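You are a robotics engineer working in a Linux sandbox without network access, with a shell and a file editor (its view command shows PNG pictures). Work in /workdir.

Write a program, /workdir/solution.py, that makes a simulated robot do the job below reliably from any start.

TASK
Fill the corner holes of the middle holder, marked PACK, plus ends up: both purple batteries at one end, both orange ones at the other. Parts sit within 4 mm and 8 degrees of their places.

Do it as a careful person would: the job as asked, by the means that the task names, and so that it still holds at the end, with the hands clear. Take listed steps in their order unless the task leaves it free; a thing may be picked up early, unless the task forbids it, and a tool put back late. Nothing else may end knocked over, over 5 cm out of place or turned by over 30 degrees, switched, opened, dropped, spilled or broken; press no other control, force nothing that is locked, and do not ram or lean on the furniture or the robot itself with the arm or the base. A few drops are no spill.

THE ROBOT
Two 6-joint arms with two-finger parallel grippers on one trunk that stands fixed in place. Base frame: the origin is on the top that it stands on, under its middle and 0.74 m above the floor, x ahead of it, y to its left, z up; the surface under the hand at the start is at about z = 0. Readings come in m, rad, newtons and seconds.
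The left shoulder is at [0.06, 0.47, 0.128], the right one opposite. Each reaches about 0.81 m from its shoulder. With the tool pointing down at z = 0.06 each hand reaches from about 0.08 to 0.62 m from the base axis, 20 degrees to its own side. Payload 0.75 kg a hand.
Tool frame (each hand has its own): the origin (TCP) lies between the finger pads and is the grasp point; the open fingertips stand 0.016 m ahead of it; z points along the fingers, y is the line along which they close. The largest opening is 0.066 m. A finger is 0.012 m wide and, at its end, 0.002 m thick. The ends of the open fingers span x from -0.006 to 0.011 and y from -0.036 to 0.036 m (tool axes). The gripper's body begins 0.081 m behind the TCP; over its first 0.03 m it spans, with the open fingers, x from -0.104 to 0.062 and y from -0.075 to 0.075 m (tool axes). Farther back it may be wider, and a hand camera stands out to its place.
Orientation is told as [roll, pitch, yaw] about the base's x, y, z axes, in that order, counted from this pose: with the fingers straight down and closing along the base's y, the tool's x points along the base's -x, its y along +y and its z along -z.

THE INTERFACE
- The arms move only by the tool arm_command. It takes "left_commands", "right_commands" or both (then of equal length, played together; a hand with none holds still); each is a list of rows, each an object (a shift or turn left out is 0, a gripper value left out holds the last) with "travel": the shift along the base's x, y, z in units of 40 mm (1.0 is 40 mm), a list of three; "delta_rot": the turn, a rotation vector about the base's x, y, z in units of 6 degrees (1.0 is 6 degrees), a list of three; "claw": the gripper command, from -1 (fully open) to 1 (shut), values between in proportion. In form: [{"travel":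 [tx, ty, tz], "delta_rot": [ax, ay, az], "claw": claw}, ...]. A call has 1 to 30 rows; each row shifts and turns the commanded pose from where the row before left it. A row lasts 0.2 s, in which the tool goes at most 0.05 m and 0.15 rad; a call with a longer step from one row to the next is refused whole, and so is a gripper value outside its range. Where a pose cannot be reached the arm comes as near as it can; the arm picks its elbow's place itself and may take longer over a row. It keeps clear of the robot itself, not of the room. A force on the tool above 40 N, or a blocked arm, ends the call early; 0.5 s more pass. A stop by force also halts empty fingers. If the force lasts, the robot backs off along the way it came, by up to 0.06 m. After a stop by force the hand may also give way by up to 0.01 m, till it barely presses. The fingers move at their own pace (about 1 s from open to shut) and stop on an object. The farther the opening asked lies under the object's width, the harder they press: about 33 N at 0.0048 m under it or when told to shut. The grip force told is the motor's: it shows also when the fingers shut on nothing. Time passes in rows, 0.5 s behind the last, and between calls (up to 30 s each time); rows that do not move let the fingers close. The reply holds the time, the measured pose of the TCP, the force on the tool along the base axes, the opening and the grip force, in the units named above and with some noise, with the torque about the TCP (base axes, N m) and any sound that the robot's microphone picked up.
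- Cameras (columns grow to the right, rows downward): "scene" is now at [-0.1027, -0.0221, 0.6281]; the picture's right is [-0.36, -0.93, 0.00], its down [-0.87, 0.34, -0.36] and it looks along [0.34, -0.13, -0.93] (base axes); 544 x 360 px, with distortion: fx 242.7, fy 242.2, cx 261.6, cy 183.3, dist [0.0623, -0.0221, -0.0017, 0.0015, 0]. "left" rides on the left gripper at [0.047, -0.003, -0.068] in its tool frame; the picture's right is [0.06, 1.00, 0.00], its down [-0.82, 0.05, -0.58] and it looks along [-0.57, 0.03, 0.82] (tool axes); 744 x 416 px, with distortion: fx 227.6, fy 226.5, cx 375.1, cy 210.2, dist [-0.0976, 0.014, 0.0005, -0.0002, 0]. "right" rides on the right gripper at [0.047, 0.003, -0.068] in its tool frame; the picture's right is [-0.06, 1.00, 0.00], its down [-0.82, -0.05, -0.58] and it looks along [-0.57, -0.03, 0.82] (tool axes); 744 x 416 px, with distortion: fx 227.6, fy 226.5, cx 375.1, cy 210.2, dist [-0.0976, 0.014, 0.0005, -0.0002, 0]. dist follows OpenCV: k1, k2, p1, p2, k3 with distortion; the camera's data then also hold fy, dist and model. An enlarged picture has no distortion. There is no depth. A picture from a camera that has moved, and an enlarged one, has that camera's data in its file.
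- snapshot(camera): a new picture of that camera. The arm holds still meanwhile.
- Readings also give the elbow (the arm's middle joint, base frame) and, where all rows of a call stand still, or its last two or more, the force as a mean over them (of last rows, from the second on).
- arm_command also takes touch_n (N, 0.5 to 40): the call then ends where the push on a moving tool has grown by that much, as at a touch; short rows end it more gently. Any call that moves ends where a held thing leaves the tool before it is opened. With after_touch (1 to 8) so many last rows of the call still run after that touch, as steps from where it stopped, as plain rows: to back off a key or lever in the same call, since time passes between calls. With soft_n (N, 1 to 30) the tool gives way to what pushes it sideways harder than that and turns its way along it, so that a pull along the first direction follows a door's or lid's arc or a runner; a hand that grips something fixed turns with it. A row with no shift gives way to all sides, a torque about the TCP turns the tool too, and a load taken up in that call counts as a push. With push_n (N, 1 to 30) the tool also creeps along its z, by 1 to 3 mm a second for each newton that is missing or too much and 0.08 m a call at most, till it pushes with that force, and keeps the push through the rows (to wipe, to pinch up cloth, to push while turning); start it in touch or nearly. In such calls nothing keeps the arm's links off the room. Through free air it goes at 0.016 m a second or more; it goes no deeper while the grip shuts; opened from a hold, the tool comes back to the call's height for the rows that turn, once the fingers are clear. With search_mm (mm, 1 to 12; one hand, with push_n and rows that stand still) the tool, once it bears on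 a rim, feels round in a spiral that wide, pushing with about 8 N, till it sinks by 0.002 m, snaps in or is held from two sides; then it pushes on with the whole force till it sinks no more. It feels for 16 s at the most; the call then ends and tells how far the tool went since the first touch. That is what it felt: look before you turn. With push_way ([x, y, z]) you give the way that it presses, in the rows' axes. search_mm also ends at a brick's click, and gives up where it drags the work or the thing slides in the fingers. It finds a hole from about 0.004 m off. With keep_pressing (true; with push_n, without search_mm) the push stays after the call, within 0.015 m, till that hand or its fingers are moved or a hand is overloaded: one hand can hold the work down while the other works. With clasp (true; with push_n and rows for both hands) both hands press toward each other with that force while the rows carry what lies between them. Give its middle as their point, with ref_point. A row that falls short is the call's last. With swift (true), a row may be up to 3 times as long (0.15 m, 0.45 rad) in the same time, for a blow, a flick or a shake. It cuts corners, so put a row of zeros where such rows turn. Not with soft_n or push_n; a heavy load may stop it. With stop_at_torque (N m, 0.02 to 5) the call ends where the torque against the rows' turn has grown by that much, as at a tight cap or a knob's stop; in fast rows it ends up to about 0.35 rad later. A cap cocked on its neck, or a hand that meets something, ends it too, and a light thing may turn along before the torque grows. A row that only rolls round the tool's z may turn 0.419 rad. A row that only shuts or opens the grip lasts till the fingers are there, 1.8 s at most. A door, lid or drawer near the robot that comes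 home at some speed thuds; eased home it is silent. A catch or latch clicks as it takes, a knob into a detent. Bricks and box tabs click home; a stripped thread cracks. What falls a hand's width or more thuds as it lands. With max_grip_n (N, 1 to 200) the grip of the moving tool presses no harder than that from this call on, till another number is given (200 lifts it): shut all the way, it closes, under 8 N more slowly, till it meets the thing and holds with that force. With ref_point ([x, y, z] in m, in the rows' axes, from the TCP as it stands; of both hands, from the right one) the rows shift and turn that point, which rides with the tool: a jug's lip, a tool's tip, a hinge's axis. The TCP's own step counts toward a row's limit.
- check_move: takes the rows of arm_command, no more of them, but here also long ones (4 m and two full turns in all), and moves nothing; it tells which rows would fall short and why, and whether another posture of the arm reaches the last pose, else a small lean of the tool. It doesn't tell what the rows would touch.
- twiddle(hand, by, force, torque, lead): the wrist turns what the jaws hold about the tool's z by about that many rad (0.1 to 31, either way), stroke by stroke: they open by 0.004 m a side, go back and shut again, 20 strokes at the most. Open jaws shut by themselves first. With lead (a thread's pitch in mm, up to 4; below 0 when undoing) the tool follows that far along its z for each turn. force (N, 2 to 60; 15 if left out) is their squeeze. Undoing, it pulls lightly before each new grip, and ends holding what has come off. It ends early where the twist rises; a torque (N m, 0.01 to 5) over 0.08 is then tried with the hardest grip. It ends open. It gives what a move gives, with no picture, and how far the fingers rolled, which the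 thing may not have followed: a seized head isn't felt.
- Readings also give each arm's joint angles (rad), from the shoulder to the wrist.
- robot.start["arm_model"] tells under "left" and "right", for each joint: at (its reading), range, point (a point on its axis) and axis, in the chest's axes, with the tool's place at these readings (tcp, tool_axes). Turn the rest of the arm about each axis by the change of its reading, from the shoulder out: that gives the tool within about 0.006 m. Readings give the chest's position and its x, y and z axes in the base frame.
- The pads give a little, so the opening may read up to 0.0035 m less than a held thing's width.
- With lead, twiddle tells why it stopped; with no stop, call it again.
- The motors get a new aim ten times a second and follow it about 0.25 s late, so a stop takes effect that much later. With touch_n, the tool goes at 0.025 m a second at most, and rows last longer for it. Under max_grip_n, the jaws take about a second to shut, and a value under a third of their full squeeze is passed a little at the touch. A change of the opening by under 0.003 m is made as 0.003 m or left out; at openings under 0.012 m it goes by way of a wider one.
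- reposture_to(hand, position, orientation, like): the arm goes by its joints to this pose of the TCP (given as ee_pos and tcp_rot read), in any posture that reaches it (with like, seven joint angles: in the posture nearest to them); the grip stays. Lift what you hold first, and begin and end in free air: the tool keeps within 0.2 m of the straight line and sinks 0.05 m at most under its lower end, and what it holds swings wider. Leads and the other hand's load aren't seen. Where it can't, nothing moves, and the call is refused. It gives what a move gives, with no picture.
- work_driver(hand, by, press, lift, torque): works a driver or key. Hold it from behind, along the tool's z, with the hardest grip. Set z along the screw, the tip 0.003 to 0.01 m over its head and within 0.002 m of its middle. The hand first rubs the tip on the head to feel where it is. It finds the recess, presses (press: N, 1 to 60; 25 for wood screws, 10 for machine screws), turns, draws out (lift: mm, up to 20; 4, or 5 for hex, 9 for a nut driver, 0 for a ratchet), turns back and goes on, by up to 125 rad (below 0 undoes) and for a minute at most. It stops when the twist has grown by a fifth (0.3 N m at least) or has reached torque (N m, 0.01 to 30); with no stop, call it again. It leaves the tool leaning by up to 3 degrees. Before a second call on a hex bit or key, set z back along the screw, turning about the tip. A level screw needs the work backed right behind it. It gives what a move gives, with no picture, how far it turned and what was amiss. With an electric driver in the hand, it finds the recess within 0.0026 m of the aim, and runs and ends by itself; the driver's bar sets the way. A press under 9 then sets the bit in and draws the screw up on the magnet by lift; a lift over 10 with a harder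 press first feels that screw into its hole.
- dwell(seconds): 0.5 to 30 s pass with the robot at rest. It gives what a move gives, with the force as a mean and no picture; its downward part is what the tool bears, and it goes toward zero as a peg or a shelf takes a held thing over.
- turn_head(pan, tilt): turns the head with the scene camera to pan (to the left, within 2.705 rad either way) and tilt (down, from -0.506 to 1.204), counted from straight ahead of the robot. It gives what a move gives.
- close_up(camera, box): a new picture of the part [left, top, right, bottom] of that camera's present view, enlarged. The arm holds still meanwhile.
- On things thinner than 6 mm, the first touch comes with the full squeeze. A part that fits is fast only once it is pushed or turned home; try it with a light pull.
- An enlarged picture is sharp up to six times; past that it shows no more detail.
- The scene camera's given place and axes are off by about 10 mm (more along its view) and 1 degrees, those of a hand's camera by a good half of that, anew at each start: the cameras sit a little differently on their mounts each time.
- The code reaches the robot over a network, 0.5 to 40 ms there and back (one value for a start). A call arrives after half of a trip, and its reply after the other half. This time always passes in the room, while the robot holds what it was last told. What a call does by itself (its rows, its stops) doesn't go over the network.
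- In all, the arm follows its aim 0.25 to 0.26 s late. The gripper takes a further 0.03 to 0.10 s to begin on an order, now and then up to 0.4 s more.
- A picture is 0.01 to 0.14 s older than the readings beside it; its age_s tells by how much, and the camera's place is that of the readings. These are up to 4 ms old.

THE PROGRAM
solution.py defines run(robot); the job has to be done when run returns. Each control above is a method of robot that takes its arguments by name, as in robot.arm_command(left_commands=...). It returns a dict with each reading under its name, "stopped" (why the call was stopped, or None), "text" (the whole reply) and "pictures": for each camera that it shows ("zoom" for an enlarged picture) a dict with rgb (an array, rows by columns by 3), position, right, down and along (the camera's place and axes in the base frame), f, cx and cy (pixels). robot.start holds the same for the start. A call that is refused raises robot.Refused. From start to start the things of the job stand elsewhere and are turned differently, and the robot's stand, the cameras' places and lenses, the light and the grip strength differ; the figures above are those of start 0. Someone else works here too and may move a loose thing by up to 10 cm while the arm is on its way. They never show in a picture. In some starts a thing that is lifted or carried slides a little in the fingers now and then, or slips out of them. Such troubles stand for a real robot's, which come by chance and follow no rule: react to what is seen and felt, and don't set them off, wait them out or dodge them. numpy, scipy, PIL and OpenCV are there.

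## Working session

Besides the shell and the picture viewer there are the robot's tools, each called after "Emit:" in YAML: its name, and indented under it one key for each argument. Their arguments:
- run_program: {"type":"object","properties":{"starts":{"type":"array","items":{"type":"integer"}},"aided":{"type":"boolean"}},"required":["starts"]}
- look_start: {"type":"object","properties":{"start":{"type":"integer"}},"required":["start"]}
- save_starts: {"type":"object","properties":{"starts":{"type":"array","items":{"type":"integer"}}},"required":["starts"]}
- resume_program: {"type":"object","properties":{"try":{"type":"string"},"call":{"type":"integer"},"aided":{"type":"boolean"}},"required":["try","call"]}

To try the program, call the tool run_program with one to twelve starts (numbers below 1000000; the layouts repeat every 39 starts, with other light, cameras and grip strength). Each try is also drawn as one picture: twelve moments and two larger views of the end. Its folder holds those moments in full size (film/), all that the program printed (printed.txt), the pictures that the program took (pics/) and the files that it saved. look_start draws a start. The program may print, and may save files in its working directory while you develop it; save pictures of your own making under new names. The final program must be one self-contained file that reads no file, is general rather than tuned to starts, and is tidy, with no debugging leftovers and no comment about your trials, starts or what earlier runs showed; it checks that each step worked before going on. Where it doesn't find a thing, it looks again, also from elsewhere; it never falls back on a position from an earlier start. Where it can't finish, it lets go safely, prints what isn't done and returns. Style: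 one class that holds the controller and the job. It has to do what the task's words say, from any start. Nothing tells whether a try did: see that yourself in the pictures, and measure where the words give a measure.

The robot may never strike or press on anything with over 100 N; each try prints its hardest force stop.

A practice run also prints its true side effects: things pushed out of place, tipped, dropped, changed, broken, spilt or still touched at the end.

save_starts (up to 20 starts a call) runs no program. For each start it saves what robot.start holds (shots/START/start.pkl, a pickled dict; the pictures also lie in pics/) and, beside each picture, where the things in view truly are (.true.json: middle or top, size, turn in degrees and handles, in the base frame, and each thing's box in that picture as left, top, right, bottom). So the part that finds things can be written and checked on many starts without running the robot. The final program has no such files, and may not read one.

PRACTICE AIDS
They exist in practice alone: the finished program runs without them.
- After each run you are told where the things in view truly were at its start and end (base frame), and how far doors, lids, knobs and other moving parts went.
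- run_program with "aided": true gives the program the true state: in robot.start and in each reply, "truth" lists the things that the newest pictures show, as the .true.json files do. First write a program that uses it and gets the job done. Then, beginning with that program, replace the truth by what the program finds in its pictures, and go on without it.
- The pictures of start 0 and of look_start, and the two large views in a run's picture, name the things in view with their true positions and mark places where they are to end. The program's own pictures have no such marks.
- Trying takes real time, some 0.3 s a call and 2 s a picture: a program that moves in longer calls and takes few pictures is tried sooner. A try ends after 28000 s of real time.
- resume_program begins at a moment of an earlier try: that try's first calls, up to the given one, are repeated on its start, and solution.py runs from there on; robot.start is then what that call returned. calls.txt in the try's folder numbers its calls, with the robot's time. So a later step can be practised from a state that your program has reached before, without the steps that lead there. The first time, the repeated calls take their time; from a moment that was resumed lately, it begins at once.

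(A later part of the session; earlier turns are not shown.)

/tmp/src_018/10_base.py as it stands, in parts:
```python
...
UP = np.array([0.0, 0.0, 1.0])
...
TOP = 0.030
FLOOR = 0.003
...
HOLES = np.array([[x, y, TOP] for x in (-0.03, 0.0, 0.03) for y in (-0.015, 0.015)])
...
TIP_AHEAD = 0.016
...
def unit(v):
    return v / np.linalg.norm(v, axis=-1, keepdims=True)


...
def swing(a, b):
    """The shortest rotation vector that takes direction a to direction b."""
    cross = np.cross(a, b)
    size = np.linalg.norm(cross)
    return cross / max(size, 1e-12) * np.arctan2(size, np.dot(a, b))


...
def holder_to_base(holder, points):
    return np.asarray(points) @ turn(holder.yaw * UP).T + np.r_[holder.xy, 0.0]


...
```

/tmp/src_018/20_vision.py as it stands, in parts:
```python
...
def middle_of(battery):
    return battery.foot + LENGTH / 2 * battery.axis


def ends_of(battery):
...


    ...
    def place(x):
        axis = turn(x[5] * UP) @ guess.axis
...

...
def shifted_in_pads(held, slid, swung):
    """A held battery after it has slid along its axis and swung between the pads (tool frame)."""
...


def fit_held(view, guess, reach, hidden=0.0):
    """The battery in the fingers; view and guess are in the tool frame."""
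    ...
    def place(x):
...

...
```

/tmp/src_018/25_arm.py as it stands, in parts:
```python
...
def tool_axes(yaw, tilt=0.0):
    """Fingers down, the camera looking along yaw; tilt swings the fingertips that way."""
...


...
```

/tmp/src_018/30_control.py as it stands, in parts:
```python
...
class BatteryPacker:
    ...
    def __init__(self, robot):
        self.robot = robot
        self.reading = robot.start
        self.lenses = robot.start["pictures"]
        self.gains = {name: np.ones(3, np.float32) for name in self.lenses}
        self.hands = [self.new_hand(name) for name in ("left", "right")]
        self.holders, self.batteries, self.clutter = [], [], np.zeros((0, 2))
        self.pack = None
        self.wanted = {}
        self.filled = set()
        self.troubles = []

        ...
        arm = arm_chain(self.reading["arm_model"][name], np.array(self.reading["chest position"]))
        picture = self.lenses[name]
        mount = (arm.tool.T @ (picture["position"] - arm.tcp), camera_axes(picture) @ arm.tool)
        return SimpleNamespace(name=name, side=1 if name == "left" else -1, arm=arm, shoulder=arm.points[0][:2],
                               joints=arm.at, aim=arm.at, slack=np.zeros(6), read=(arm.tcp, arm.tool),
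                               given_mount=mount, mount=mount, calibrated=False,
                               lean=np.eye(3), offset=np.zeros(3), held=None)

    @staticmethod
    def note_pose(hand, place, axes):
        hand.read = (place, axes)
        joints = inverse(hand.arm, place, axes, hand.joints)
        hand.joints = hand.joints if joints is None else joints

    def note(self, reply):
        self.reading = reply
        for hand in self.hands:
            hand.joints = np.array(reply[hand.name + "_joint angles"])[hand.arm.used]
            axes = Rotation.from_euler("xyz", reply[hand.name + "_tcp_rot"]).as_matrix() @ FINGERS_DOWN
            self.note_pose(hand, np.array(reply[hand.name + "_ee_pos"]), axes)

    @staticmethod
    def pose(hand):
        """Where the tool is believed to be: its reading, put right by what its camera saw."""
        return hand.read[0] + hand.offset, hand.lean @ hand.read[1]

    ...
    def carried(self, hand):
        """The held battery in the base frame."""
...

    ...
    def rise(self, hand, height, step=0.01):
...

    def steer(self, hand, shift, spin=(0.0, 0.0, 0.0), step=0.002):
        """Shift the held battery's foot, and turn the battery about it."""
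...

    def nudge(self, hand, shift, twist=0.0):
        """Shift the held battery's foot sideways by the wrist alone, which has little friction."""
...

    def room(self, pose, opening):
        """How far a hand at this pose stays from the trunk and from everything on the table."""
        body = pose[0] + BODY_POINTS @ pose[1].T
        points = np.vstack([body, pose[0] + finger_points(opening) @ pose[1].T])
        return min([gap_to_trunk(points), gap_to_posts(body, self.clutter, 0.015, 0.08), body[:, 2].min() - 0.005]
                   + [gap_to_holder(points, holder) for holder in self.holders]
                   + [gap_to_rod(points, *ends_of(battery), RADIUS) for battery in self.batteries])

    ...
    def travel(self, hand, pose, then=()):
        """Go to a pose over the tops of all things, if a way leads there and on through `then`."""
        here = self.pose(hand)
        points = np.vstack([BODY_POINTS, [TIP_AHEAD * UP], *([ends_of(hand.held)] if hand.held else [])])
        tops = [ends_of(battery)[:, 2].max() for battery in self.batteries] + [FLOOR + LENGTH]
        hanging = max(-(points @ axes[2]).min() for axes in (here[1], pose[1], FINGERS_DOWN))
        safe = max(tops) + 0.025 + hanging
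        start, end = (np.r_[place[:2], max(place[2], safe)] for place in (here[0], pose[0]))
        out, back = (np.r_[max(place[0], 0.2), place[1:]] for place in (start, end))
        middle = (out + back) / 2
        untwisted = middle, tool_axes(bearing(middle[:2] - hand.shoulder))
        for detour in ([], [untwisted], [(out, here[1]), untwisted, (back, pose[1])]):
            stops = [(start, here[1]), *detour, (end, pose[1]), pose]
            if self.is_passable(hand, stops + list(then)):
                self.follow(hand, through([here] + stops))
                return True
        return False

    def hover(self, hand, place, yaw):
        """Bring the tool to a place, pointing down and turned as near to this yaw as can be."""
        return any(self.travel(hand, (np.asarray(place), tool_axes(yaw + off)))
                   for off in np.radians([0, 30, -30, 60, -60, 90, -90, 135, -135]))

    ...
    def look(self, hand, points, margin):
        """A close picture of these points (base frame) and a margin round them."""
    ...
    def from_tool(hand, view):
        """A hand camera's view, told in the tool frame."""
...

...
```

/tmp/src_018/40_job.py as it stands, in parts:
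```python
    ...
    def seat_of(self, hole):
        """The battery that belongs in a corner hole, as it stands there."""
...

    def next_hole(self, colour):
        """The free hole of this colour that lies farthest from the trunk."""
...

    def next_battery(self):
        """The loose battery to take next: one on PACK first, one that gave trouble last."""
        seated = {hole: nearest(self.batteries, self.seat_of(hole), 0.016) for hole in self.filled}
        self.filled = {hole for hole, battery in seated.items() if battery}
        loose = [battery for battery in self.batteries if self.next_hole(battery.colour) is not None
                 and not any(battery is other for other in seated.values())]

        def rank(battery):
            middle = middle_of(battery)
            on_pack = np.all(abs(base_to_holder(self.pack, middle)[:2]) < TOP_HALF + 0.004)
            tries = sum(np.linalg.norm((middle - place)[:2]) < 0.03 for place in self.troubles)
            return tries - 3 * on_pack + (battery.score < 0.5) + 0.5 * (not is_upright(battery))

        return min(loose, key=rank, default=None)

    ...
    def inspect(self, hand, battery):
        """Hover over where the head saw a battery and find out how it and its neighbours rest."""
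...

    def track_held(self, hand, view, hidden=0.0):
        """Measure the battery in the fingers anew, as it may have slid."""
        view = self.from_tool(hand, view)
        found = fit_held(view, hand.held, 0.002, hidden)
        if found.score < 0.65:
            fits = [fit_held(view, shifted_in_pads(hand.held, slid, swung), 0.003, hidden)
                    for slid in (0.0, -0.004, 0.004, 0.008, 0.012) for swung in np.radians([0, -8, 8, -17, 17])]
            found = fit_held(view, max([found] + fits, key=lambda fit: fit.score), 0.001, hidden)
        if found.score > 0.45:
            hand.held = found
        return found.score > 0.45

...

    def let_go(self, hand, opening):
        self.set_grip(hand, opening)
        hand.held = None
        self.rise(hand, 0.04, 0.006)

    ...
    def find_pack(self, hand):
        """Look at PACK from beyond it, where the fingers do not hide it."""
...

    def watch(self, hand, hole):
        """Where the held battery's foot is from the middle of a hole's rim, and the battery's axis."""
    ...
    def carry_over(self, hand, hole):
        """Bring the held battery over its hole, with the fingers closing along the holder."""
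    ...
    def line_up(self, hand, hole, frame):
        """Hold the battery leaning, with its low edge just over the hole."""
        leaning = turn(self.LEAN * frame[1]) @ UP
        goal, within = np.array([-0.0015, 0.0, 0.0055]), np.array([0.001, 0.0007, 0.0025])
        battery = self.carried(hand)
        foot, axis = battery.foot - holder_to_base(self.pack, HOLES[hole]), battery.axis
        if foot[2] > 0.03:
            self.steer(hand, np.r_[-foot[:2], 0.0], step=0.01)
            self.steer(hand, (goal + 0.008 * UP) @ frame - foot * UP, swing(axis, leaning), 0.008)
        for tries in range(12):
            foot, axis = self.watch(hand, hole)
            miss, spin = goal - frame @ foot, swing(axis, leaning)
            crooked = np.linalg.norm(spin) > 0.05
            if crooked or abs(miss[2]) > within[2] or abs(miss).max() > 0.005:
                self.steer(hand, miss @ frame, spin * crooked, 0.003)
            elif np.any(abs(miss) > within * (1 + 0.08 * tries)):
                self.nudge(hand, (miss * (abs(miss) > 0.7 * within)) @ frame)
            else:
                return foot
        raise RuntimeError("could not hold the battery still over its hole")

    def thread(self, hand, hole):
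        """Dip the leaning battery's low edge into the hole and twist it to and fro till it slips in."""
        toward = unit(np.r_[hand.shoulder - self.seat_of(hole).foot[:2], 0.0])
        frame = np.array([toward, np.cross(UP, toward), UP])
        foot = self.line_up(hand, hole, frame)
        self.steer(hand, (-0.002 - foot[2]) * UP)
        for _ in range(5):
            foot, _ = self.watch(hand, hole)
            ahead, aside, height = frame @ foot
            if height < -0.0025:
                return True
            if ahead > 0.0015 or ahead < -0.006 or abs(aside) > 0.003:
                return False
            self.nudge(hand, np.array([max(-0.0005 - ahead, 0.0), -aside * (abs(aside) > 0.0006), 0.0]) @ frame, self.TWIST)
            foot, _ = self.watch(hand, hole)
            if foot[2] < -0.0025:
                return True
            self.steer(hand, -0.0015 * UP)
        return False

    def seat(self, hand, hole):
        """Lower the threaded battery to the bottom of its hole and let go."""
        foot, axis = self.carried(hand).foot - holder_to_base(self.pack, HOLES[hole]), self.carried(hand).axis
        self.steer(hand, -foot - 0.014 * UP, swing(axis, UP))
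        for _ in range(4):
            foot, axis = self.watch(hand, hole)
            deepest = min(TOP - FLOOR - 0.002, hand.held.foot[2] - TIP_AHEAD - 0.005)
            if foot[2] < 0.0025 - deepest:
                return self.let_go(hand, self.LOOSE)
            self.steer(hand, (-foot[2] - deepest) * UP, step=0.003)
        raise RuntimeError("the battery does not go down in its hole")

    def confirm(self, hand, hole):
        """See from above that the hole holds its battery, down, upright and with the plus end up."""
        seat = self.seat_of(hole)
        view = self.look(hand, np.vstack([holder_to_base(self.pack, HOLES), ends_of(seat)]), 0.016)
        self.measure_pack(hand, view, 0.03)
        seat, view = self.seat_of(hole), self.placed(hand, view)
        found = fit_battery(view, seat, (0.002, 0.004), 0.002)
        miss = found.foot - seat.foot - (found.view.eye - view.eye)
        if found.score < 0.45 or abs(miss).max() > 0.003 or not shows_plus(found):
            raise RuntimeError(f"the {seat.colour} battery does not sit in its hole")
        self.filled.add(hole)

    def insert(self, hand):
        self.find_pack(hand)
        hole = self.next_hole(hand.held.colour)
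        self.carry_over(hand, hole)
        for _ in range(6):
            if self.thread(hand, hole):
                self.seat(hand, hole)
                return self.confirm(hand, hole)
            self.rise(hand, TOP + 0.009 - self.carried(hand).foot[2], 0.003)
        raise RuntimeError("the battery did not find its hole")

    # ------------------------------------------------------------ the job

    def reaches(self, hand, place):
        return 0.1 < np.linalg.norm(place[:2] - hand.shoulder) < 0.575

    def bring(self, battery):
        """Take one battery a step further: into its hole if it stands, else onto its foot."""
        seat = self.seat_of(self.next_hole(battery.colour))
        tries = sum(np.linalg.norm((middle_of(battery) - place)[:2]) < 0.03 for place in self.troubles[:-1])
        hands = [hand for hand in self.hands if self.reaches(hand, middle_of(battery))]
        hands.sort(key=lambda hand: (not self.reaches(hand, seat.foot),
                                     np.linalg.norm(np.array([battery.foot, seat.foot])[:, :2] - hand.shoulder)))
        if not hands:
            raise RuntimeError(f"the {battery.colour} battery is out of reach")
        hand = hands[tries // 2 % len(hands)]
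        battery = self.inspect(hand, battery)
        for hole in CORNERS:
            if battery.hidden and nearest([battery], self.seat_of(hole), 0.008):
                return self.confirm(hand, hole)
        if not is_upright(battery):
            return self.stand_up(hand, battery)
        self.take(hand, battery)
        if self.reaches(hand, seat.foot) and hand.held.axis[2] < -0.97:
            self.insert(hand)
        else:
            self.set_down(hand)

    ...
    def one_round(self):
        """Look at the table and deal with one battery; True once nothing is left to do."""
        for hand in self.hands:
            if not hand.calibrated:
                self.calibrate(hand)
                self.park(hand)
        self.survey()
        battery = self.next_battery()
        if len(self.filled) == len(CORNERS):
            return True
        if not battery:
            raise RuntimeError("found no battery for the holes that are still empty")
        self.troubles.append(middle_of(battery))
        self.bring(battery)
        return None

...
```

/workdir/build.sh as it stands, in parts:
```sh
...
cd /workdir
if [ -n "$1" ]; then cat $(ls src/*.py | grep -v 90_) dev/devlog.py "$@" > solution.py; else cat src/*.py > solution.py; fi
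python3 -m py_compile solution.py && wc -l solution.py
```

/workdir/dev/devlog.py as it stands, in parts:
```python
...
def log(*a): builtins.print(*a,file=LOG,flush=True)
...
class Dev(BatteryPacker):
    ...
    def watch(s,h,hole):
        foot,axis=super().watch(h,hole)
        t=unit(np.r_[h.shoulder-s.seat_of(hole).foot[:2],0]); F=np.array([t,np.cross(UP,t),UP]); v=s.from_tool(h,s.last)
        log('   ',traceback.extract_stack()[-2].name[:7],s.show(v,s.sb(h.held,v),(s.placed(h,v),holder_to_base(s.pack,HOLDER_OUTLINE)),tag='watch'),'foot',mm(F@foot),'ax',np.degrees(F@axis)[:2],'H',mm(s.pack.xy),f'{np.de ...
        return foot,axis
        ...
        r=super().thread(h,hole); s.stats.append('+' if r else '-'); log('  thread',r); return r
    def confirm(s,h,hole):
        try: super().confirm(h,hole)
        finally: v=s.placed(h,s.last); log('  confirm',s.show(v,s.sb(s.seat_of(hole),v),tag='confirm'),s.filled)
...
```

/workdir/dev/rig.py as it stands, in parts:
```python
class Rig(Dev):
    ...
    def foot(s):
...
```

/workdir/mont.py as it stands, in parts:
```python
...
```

View /workdir/runs/018_start19/film.png

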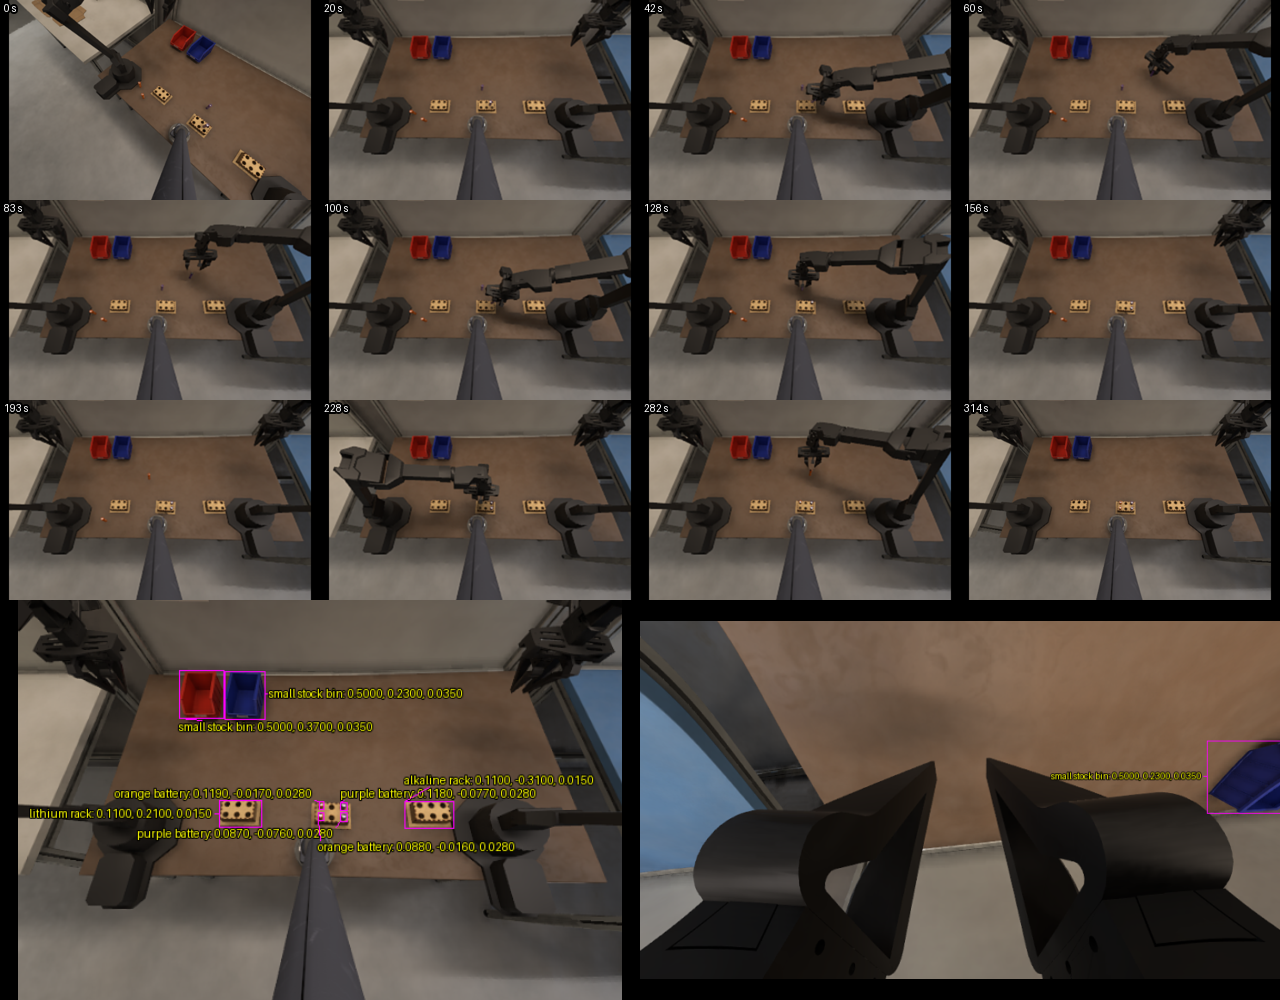

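```bash
cd /workdir && R=runs/018_start19; grep -E "survey|^inspect|set_down|SETBACK|grip" $R/log.txt | sed -E 's/\[\(\[.*\)\] //' | cut -c1-190 | tail -22; python3 mont.py /tmp/m.png 3 0.66 $R/dbg_009.jpg $R/dbg_010.jpg $R/dbg_011.jpg $R/dbg_012.jpg $R/dbg_013.jpg $R/dbg_076.jpg; awk '$2>252 && $2<275' $R/calls.txt | awk '{printf "%s:%s ",$2,substr($4,1,5)}'
```

```text
== t 76 survey #14 ['pS [ 303.7 -218.3   25.2] 0.91', 'pS [224.1 -46.   25.2] 0.94', 'oS [ 76.4 320.9  25.2] 0.95', 'oS [ 37.3 258.7  25.2] 0.92'] 155 set()
inspect right pS [ 303.7 -218.3   25.2] 0.91
  grip (0, 0, 0.0, 0.032, 106)
== t 115 survey #30 ['pS [224.  -45.9  25.2] 0.94', 'pSh [127.  -94.3  28.2] 0.62', 'oS [ 76.5 320.1  25.2] 0.95', 'oS [ 37.3 258.7  25.2] 0.92'] 153 {0}
inspect right pS [224.  -45.9  25.2] 0.94
  grip (0, 0, 0.0, 0.032, 72)
== t 156 survey #47 ['pSh [124.5 -93.4  28.2] 0.56', 'pSh [ 94.1 -90.4  28.2] 0.56', 'oS [ 76.4 320.9  25.2] 0.94', 'oS [ 37.3 258.6  25.2] 0.93'] 153 {0, 1}
inspect left oS [ 76.4 320.9  25.2] 0.94
  grip (270, -25, 0.0, 0.032, 20)
  set_down [300.  60.]
== t 193 survey #54 ['pSh [124.6 -93.4  28.2] 0.56', 'pSh [ 94.1 -90.4  28.2] 0.57', 'oL [310.1  32.    7.1] 0.86', 'oS [ 37.2 258.5  25.2] 0.93'] 153 {0, 1}
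inspect left oS [ 37.2 258.5  25.2] 0.93
  grip (0, 0, 0.0, 0.032, 48)
== t 234 survey #68 ['pSh [124.7 -92.5  28.2] 0.53', 'pSh [ 93.8 -89.9  28.2] 0.54', 'oL [310.   32.    7.1] 0.86', 'oSh [128.6 -33.2  28.2] 0.73'] 153 {0, 1, 4}
inspect right oL [310.   32.    7.1] 0.86
  grip (0, 0, 0.0, 0.032, 90)
SETBACK found no way to PACK #75 ['attempt', 'one_round', 'bring', 'insert', 'find_pack', 'find_pack']
  set_down [320. -80.]
== t 273 survey #77 ['pSh [124.6 -92.5  28.2] 0.59', 'pSh [ 93.9 -89.8  28.2] 0.55', 'oL [334.9 -99.9   7.1] 0.84', 'oSh [128.5 -33.2  28.2] 0.73'] 153 {0, 1, 4}
inspect right oL [334.9 -99.9   7.1] 0.84
  grip (0, 0, 0.0, 0.032, 106)
== t 314 survey #92 ['pSh [123.3 -93.   28.2] 0.59', 'pSh [ 92.4 -91.9  28.2] 0.54', 'oSh [125.4 -33.4  28.2] 0.73', 'oSh [ 94.9 -31.7  28.2] 0.59'] 153 {0, 1, 4, 5}
253.9:arm_c 253.9:check 256.2:arm_c 256.3:close 257.0:arm_c 257.9:arm_c 258.7:arm_c 259.6:arm_c 260.3:arm_c 261.1:arm_c 261.8:arm_c 262.5:arm_c 263.3:arm_c 264.0:arm_c 264.7:arm_c 265.4:arm_c 266.4:arm_c 268.3:arm_c 268.3:check 272.1:arm_c 273.1:turn_ 273.1:close 273.1:close 273.2:close 273.2:close 273.2:close 273.2:close 
```

View /tmp/m.png

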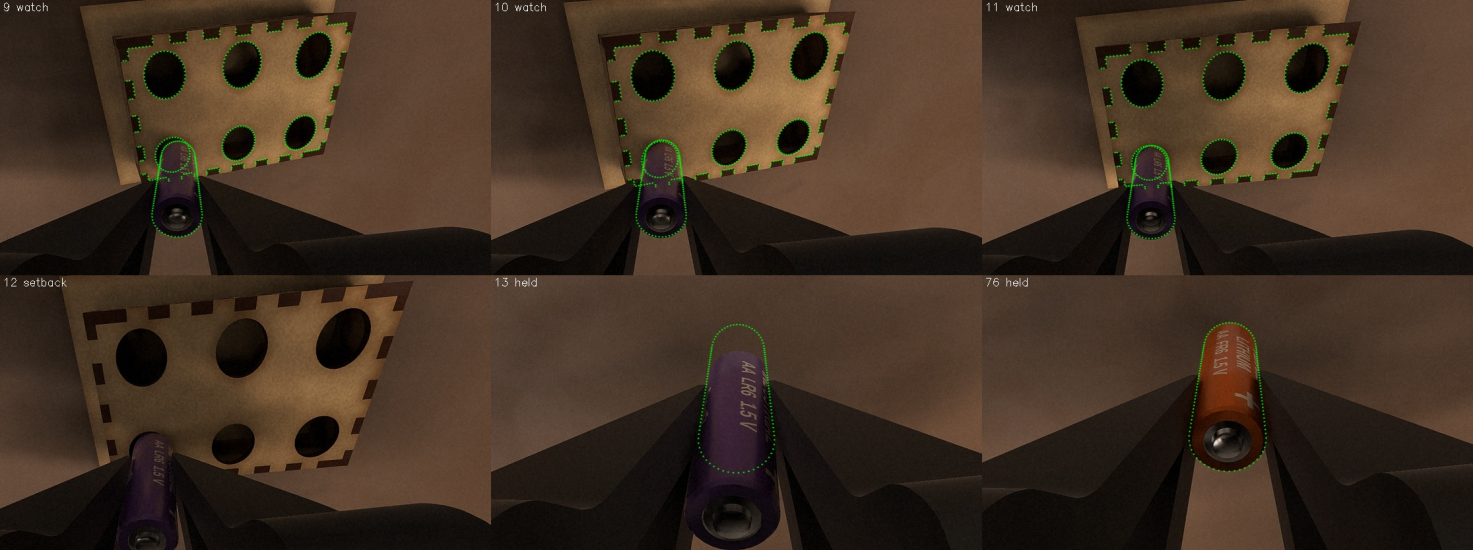

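```bash
cd /workdir && cat > dev/ed.py <<'E'
V,A,C,J,B='src/20_vision.py','src/25_arm.py','src/30_control.py','src/40_job.py','src/10_base.py'
def sub(path, old, new):
    s=open(path).read(); assert s.count(old)==1,(path,old,s.count(old)); open(path,'w').write(s.replace(old,new))
def span(path, first, last, new):
    s=open(path).read(); i=s.index(first); j=s.index(last,i+1) if last else len(s); open(path,'w').write(s[:i]+new+s[j:])
E
python3 - <<'E'
exec(open('dev/ed.py').read())
span(J,'    def track_held(','    def let_go(','''    def track_held(self, hand, view, hidden=0.0, trust=0.1):
        """Measure the battery in the fingers anew; the old place stands unless a new one fits better."""
        view = self.from_tool(hand, view)
        unmoved, found = (fit_held(view, hand.held, reach, hidden) for reach in (0.0004, 0.002))
        if found.score < 0.65:
            fits = [fit_held(view, shifted_in_pads(hand.held, slid, swung), 0.003, hidden)
                    for slid in np.arange(-0.02, 0.013, 0.004) for swung in np.radians([0, -8, 8, -17, 17])]
            found = fit_held(view, max([found] + fits, key=lambda fit: fit.score), 0.001, hidden)
        if found.score > max(0.45, unmoved.score + trust):
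            hand.held = found
        return max(found.score, unmoved.score) > 0.45

    def check_held(self, hand):
        return self.track_held(hand, self.look(hand, ends_of(self.carried(hand)), 0.022), trust=-1.0)

    @staticmethod
    def holds_well(hand):
        """Whether the battery points straight out of the fingers, and far enough to go into a hole."""
        return hand.held.axis[2] < -0.97 and 0.038 < hand.held.foot[2] < 0.058

''')
span(J,'    def thread(','    def confirm(','''    def thread(self, hand, hole):
        """Dip the leaning battery's low edge into the hole and twist it to and fro; True once it slips in."""
        toward = unit(np.r_[hand.shoulder - self.seat_of(hole).foot[:2], 0.0])
        frame = np.array([toward, np.cross(UP, toward), UP])
        self.steer(hand, (-0.002 - self.line_up(hand, hole, frame)[2]) * UP)
        for tries in range(9):
            ahead, aside, height = frame @ self.watch(hand, hole)[0]
            if height < -0.0035:
                return True
            if not -0.006 < ahead < 0.0018 or abs(aside) > 0.003:
                return False
            if tries % 2:
                self.steer(hand, -0.002 * UP)
            else:
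                shift = [max(-0.0005 - ahead, 0.0), -aside * (abs(aside) > 0.0006), 0.0]
                self.nudge(hand, shift @ frame, self.TWIST)
        return False

    def seat(self, hand, hole):
        """Right the threaded battery and lower it; True once it has been let go at the bottom."""
        battery = self.carried(hand)
        aside = (holder_to_base(self.pack, HOLES[hole]) - battery.foot) * [1, 1, 0]
        self.steer(hand, aside - 0.008 * UP, swing(battery.axis, UP))
        depth = -self.watch(hand, hole)[0][2]
        if depth < 0.007:
            self.nudge(hand, np.zeros(3), self.TWIST)
            depth = -self.watch(hand, hole)[0][2]
        for _ in range(3):
            left = min(TOP - FLOOR - 0.002, hand.held.foot[2] - TIP_AHEAD - 0.005) - depth
            if depth < 0.007 or left < 0.0025:
                break
            self.steer(hand, -min(left, 0.012) * UP, step=0.003)
            depth = -self.watch(hand, hole)[0][2]
        if depth > 0.014:
            self.let_go(hand, self.LOOSE)
        return depth > 0.014

''')
span(J,'    def insert(','    # ------------------------------------------------------------ the job','''    def insert(self, hand):
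        self.find_pack(hand)
        hole = self.next_hole(hand.held.colour)
        self.carry_over(hand, hole)
        for _ in range(4):
            if self.thread(hand, hole) and self.seat(hand, hole):
                return self.confirm(hand, hole)
            self.rise(hand, TOP + 0.015 - self.carried(hand).foot[2], 0.003)
        raise RuntimeError("the battery did not find its hole")

''')
sub(J,'''            foot, axis = self.watch(hand, hole)
            miss, spin''','''            foot, axis = self.watch(hand, hole)
            if not self.holds_well(hand):
                raise RuntimeError("the battery has shifted too far in the fingers")
            miss, spin''')
span(J,'    def reaches(','        battery = self.inspect(hand, battery)','''    def bring(self, battery):
        """Take one battery a step further: into its hole if it stands, else onto its foot."""
        start, seat = middle_of(battery), self.seat_of(self.next_hole(battery.colour)).foot
        hands = sorted((hand for hand in self.hands if 0.09 < self.stretch(hand, start) < 0.64),
                       key=lambda hand: max(self.stretch(hand, start), self.stretch(hand, seat)))
        if not hands:
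            raise RuntimeError(f"the {battery.colour} battery is out of reach")
        hand = hands[self.tries_at(start) // 2 % len(hands)]
        self.tried.append(start)
''')
sub(J,'if self.reaches(hand, seat.foot) and hand.held.axis[2] < -0.97:','if self.stretch(hand, seat) < 0.57 and self.holds_well(hand):')
sub(J,'''        self.troubles.append(middle_of(battery))
''','')
sub(J,'''            tries = sum(np.linalg.norm((middle - place)[:2]) < 0.03 for place in self.troubles)
            return tries - 3''','''            return self.tries_at(middle) - 3''')
sub(J,'''    def next_battery(self):''','''    def tries_at(self, place):
        return sum(np.linalg.norm((place - earlier)[:2]) < 0.03 for earlier in self.tried)

    def next_battery(self):''')
sub(C,'self.troubles = []','self.tried = []')
sub(C,'''    def room(self, pose''','''    @staticmethod
    def stretch(hand, place):
        return np.linalg.norm(place[:2] - hand.shoulder)

    def drawn_in(self, hand, place):
        """The place, drawn toward the shoulder if a hand that points down could not get there."""
        most = np.sqrt(0.585 ** 2 - (place[2] + 0.07) ** 2)
        return np.r_[hand.shoulder + (place[:2] - hand.shoulder) * min(1.0, most / self.stretch(hand, place)), place[2]]

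    def room(self, pose''')
sub(C,'start, end = (np.r_[place[:2], max(place[2], safe)] for place in (here[0], pose[0]))',
 'start, end = (self.drawn_in(hand, np.r_[place[:2], max(place[2], safe)]) for place in (here[0], pose[0]))')
sub(C,'self.travel(hand, (np.asarray(place), tool_axes(yaw + off)))','self.travel(hand, (self.drawn_in(hand, np.asarray(place)), tool_axes(yaw + off)))')
sub('dev/devlog.py',"{h.held.score:.2f}","{getattr(h.held,'score',0):.2f}")
sub('dev/devlog.py',"    def confirm(s,h,hole):","""    def seat(s,h,hole):
        r=super().seat(h,hole); s.stats.append('' if r else 's'); return r
    def confirm(s,h,hole):""")
E
echo "def run(robot):
    s=Dev(robot); s.work(); print(''.join(s.stats),s.notes)" > dev/job.py; ./build.sh dev/job.py
```

```text
1516 solution.py
```

Emit:
run_program:
  starts: [19,4,11,22,26,31,24,37]
  aided: true

```text
start 19: the program ran to its end; ended at 227 s after 261 calls; force stops 0; side effects: none; picture: runs/019_start19/film.png
truly, at the start (base frame, m): purple battery middle [0.111, -0.068, 0.056], turned -70.0 degrees; purple battery middle [0.219, -0.028, 0.025], turned -171.0 degrees; orange battery middle [0.027, 0.277, 0.025], turned -33.0 degrees; orange battery middle [0.066, 0.342, 0.025], turned 23.0 degrees; small stock bin middle [0.5, 0.37, 0.035], turned -88.0 degrees; lithium rack middle [0.11, 0.21, 0.015], turned -90.0 degrees; alkaline rack middle [0.11, -0.31, 0.015], turned -90.0 degrees; small stock bin middle [0.5, 0.23, 0.035], turned -93.0 degrees
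truly, at the end (base frame, m): purple battery middle [0.118, -0.079, 0.028], turned -63.0 degrees; purple battery middle [0.088, -0.078, 0.028], turned -172.0 degrees; orange battery middle [0.119, -0.017, 0.028], turned -35.0 degrees; orange battery middle [0.088, -0.018, 0.028], turned 143.0 degrees; small stock bin middle [0.5, 0.37, 0.035], turned -88.0 degrees; alkaline rack middle [0.11, -0.31, 0.015], turned -90.0 degrees; small stock bin middle [0.5, 0.23, 0.035], turned -93.0 degrees; lithium rack middle [0.11, 0.21, 0.015], turned -90.0 degrees
Done: all four corner holes of PACK hold their batteries, plus ends up.
++D++ {}

start 4: the program ran to its end; ended at 189 s after 217 calls; force stops 0; side effects: none; picture: runs/019_start4/film.png
truly, at the start (base frame, m): purple battery middle [0.111, -0.068, 0.056], turned -70.0 degrees; purple battery middle [0.01, -0.19, 0.025], turned 35.0 degrees; orange battery middle [0.089, 0.112, 0.025], turned -171.0 degrees; orange battery middle [0.091, 0.3, 0.025], turned 8.0 degrees; small stock bin middle [0.5, 0.23, 0.035], turned -93.0 degrees; small stock bin middle [0.5, 0.37, 0.035], turned -88.0 degrees; pack holder middle [0.11, -0.05, 0.015], turned -90.0 degrees; lithium rack middle [0.11, 0.21, 0.015], turned -90.0 degrees; alkaline rack middle [0.11, -0.31, 0.015], turned -90.0 degrees
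truly, at the end (base frame, m): purple battery middle [0.129, -0.079, 0.028], turned -80.0 degrees; purple battery middle [0.099, -0.079, 0.028], turned 30.0 degrees; orange battery middle [0.099, -0.019, 0.028], turned -171.0 degrees; orange battery middle [0.129, -0.019, 0.028], turned 8.0 degrees; small stock bin middle [0.5, 0.37, 0.035], turned -88.0 degrees; alkaline rack middle [0.11, -0.31, 0.015], turned -90.0 degrees; small stock bin middle [0.5, 0.23, 0.035], turned -93.0 degrees; lithium rack middle [0.11, 0.21, 0.015], turned -90.0 degrees
Done: all four corner holes of PACK hold their batteries, plus ends up.
++++ {}

start 11: the program ran to its end; ended at 192 s after 207 calls; force stops 0; side effects: none; picture: runs/019_start11/film.png
truly, at the start (base frame, m): purple battery middle [0.111, -0.018, 0.056], turned -70.0 degrees; purple battery middle [0.042, -0.108, 0.025], turned 95.0 degrees; orange battery middle [0.046, 0.185, 0.025], turned -136.0 degrees; orange battery middle [0.042, 0.324, 0.025], turned -1.0 degrees; pack holder middle [0.11, 0.0, 0.015], turned -90.0 degrees; lithium rack middle [0.11, 0.26, 0.015], turned -90.0 degrees; small stock bin middle [0.5, 0.42, 0.035], turned -88.0 degrees; alkaline rack middle [0.11, -0.26, 0.015], turned -90.0 degrees; small stock bin middle [0.5, 0.28, 0.035], turned -93.0 degrees
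truly, at the end (base frame, m): purple battery middle [0.122, -0.031, 0.028], turned -70.0 degrees; purple battery middle [0.092, -0.03, 0.028], turned 96.0 degrees; orange battery middle [0.095, 0.031, 0.028], turned -139.0 degrees; orange battery middle [0.124, 0.029, 0.028], turned 56.0 degrees; small stock bin middle [0.5, 0.42, 0.035], turned -88.0 degrees; small stock bin middle [0.5, 0.28, 0.035], turned -93.0 degrees; lithium rack middle [0.11, 0.26, 0.015], turned -90.0 degrees; alkaline rack middle [0.11, -0.26, 0.015], turned -90.0 degrees
Done: all four corner holes of PACK hold their batteries, plus ends up.
++++ {}

start 22: the program ran to its end; ended at 193 s after 231 calls; force stops 0; side effects: none; picture: runs/019_start22/film.png
truly, at the start (base frame, m): purple battery middle [0.111, 0.032, 0.056], turned -70.0 degrees; purple battery middle [0.227, 0.035, 0.025], turned 88.0 degrees; orange battery middle [0.136, 0.152, 0.025], turned -105.0 degrees; orange battery middle [0.205, 0.435, 0.025], turned 30.0 degrees; small stock bin middle [0.5, 0.47, 0.035], turned -88.0 degrees; small stock bin middle [0.5, 0.33, 0.035], turned -93.0 degrees; lithium rack middle [0.11, 0.31, 0.015], turned -90.0 degrees; alkaline rack middle [0.11, -0.21, 0.015], turned -90.0 degrees
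truly, at the end (base frame, m): purple battery middle [0.117, 0.021, 0.028], turned -60.0 degrees; purple battery middle [0.087, 0.021, 0.028], turned 88.0 degrees; orange battery middle [0.085, 0.08, 0.028], turned -98.0 degrees; orange battery middle [0.116, 0.082, 0.028], turned 28.0 degrees; small stock bin middle [0.5, 0.47, 0.035], turned -88.0 degrees; small stock bin middle [0.5, 0.33, 0.035], turned -93.0 degrees; lithium rack middle [0.11, 0.31, 0.015], turned -90.0 degrees; alkaline rack middle [0.11, -0.21, 0.015], turned -90.0 degrees
Done: all four corner holes of PACK hold their batteries, plus ends up.
++++ {}

start 26: the program ran to its end; ended at 197 s after 219 calls; force stops 0; side effects: none; picture: runs/019_start26/film.png
truly, at the start (base frame, m): purple battery middle [0.111, -0.068, 0.056], turned -70.0 degrees; purple battery middle [0.02, -0.335, 0.025], turned -4.0 degrees; orange battery middle [0.257, 0.317, 0.025], turned -73.0 degrees; orange battery middle [0.114, 0.068, 0.025], turned 169.0 degrees; small stock bin middle [0.5, 0.23, 0.035], turned -93.0 degrees; pack holder middle [0.11, -0.05, 0.015], turned -90.0 degrees; lithium rack middle [0.11, 0.21, 0.015], turned -90.0 degrees; alkaline rack middle [0.11, -0.31, 0.015], turned -90.0 degrees; small stock bin middle [0.5, 0.37, 0.035], turned -88.0 degrees
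truly, at the end (base frame, m): purple battery middle [0.119, -0.079, 0.028], turned -66.0 degrees; purple battery middle [0.089, -0.08, 0.028], turned -109.0 degrees; orange battery middle [0.117, -0.018, 0.028], turned -75.0 degrees; orange battery middle [0.087, -0.02, 0.028], turned 171.0 degrees; small stock bin middle [0.5, 0.37, 0.035], turned -88.0 degrees; alkaline rack middle [0.11, -0.31, 0.015], turned -90.0 degrees; small stock bin middle [0.5, 0.23, 0.035], turned -93.0 degrees; lithium rack middle [0.11, 0.21, 0.015], turned -90.0 degrees
Done: all four corner holes of PACK hold their batteries, plus ends up.
++++ {}

start 31: the program ran to its end; ended at 191 s after 223 calls; force stops 0; side effects: none; picture: runs/019_start31/film.png
truly, at the start (base frame, m): purple battery middle [0.111, -0.068, 0.056], turned -70.0 degrees; purple battery middle [0.006, -0.31, 0.025], turned -175.0 degrees; orange battery middle [0.19, 0.349, 0.025], turned -167.0 degrees; orange battery middle [0.186, 0.266, 0.025], turned 76.0 degrees; pack holder middle [0.11, -0.05, 0.015], turned -90.0 degrees; small stock bin middle [0.5, 0.23, 0.035], turned -93.0 degrees; small stock bin middle [0.5, 0.37, 0.035], turned -88.0 degrees; lithium rack middle [0.11, 0.21, 0.015], turned -90.0 degrees; alkaline rack middle [0.11, -0.31, 0.015], turned -90.0 degrees
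truly, at the end (base frame, m): purple battery middle [0.123, -0.078, 0.028], turned -65.0 degrees; purple battery middle [0.093, -0.078, 0.028], turned -175.0 degrees; orange battery middle [0.125, -0.019, 0.028], turned -172.0 degrees; orange battery middle [0.095, -0.018, 0.028], turned 77.0 degrees; small stock bin middle [0.5, 0.37, 0.035], turned -88.0 degrees; alkaline rack middle [0.11, -0.31, 0.015], turned -90.0 degrees; small stock bin middle [0.5, 0.23, 0.035], turned -93.0 degrees; lithium rack middle [0.11, 0.21, 0.015], turned -90.0 degrees
Done: all four corner holes of PACK hold their batteries, plus ends up.
++++ {}

start 24: the program ran to its end; ended at 221 s after 256 calls; force stops 0; side effects: none; picture: runs/019_start24/film.png
truly, at the start (base frame, m): purple battery middle [0.111, -0.068, 0.056], turned -70.0 degrees; purple battery middle [0.136, -0.132, 0.025], turned 35.0 degrees; orange battery middle [0.055, 0.323, 0.025], turned 135.0 degrees; orange battery middle [-0.003, 0.15, 0.025], turned 98.0 degrees; pack holder middle [0.11, -0.05, 0.015], turned -90.0 degrees; small stock bin middle [0.5, 0.37, 0.035], turned -88.0 degrees; lithium rack middle [0.11, 0.21, 0.015], turned -90.0 degrees; small stock bin middle [0.5, 0.23, 0.035], turned -93.0 degrees; alkaline rack middle [0.11, -0.31, 0.015], turned -90.0 degrees
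truly, at the end (base frame, m): purple battery middle [0.116, -0.079, 0.028], turned -66.0 degrees; purple battery middle [0.085, -0.079, 0.028], turned 81.0 degrees; orange battery middle [0.114, -0.019, 0.028], turned 174.0 degrees; orange battery middle [0.084, -0.02, 0.028], turned 97.0 degrees; small stock bin middle [0.5, 0.37, 0.035], turned -88.0 degrees; small stock bin middle [0.5, 0.23, 0.035], turned -93.0 degrees; alkaline rack middle [0.11, -0.31, 0.015], turned -90.0 degrees; lithium rack middle [0.11, 0.21, 0.015], turned -90.0 degrees
Done: all four corner holes of PACK hold their batteries, plus ends up.
+++-+ {}

start 37: the program ran to its end; ended at 199 s after 225 calls; force stops 0; side effects: none; picture: runs/019_start37/film.png
truly, at the start (base frame, m): purple battery middle [0.111, -0.018, 0.056], turned -70.0 degrees; purple battery middle [0.056, -0.11, 0.025], turned -58.0 degrees; orange battery middle [0.138, 0.094, 0.025], turned -60.0 degrees; orange battery middle [0.086, 0.098, 0.025], turned 75.0 degrees; pack holder middle [0.11, 0.0, 0.015], turned -90.0 degrees; small stock bin middle [0.5, 0.28, 0.035], turned -93.0 degrees; lithium rack middle [0.11, 0.26, 0.015], turned -90.0 degrees; alkaline rack middle [0.11, -0.26, 0.015], turned -90.0 degrees; small stock bin middle [0.5, 0.42, 0.035], turned -88.0 degrees
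truly, at the end (base frame, m): purple battery middle [0.12, -0.029, 0.028], turned -64.0 degrees; purple battery middle [0.091, -0.031, 0.028], turned -55.0 degrees; orange battery middle [0.116, 0.03, 0.028], turned -61.0 degrees; orange battery middle [0.086, 0.028, 0.028], turned 74.0 degrees; small stock bin middle [0.5, 0.42, 0.035], turned -88.0 degrees; small stock bin middle [0.5, 0.28, 0.035], turned -93.0 degrees; lithium rack middle [0.11, 0.26, 0.015], turned -90.0 degrees; alkaline rack middle [0.11, -0.26, 0.015], turned -90.0 degrees
Done: all four corner holes of PACK hold their batteries, plus ends up.
++++ {}
```

```bash
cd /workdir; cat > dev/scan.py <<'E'
import re,sys,glob,numpy as np
def vec(s): return np.array([float(x) for x in s.split()])
for d in sorted(sum([glob.glob(f'/workdir/runs/{g}') for g in sys.argv[1:]],[])):
    out=[];last=None;prev=None;exp=None;F=0;low=[];hp=None
    for line in open(d+'/log.txt'):
        if 'survey' in line:
            B=[(m[0],vec(m[1])) for m in re.findall(r"'([po])\w+ \[([^\]]*)\]",line)]
            H=[np.array(eval(m)) for m in re.findall(r"\((\[[^\]]*\]),",line)]
            if prev:
                gone=[b for b in prev[0] if min([np.linalg.norm((b[1]-c[1])[:2]) for c in B if c[0]==b[0]]+[999])>10]
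                if len(gone)>1: out.append('batteries moved '+line.split()[4]+str([g[1][:2].round() for g in gone]))
                for h in prev[1]:
                    k=min([np.linalg.norm(h-g) for g in H]+[999])
                    if k>12: out.append(f'holder moved {k:.0f} '+line.split()[4])
            if len(B)!=4: out.append(f'{len(B)} seen '+line.split()[4])
            prev=(B,H)
        if line.startswith('inspect'): ins=vec(re.search(r'\[([^\]]*)\]',line)[1])
        if 'found #' in line:
            k=np.linalg.norm((vec(re.search(r'\[([^\]]*)\]',line)[1])-ins)[:2])
            if k>38: out.append(f'found {k:.0f} off '+line.split()[1])
        m=re.search(r'sight.* \wS.*in tool \[([^\]]*)\]',line)
        if m: exp=vec(m[1])+[0,0,25.25]
        elif 'sight' in line: exp=None
        m=re.search(r'held (?:#\d+ \w+ )?\[([^\]]*)\]',line)
        if m:
            h=vec(m[1])
            if exp is not None and abs(h-exp)[[0,2]].max()>2.2: out.append(f'slid {(h-exp)[[0,2]].round(1)} '+re.search(r'#\d+',line)[0])
            exp=h
        m=re.search(r' F \[([^\]]*)\]',line)
        if m: F=max(F,vec(m[1])[2])
    print(d.split('/')[-1],f'Fz {F:.0f}',out)
E
python3 dev/scan.py '017*' '018*' '019*' | cut -c1-260
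```

```text
017_start0 Fz 8 []
017_start10 Fz 6 ['slid [-0.1 -2.2] #5', 'found 39 off #14', 'found 39 off #52', 'found 40 off #60', 'found 40 off #76', 'found 42 off #92', 'found 39 off #108', 'found 40 off #125', 'found 41 off #141']
017_start5 Fz 7 []
017_start6 Fz 7 []
018_start0 Fz 5 []
018_start10 Fz 10 ['found 40 off #14']
018_start13 Fz 8 ['slid [-0.2 -3.2] #5']
018_start19 Fz 19 ['slid [-12.2  -4.2] #52', 'slid [-0.2 -3. ] #74']
018_start25 Fz 8 []
018_start6 Fz 5 ['slid [-8.3 -1.1] #48']
019_start11 Fz 8 []
019_start19 Fz 6 ['slid [-12.1  -3.5] #36']
019_start22 Fz 10 ['slid [-0.4 -3.9] #20', 'slid [ 0.  -2.6] #54']
019_start24 Fz 4 ['slid [2.3 0. ] #70']
019_start26 Fz 9 []
019_start31 Fz 8 []
019_start37 Fz 8 ['slid [-0.1 -2.8] #5']
019_start4 Fz 7 []
```

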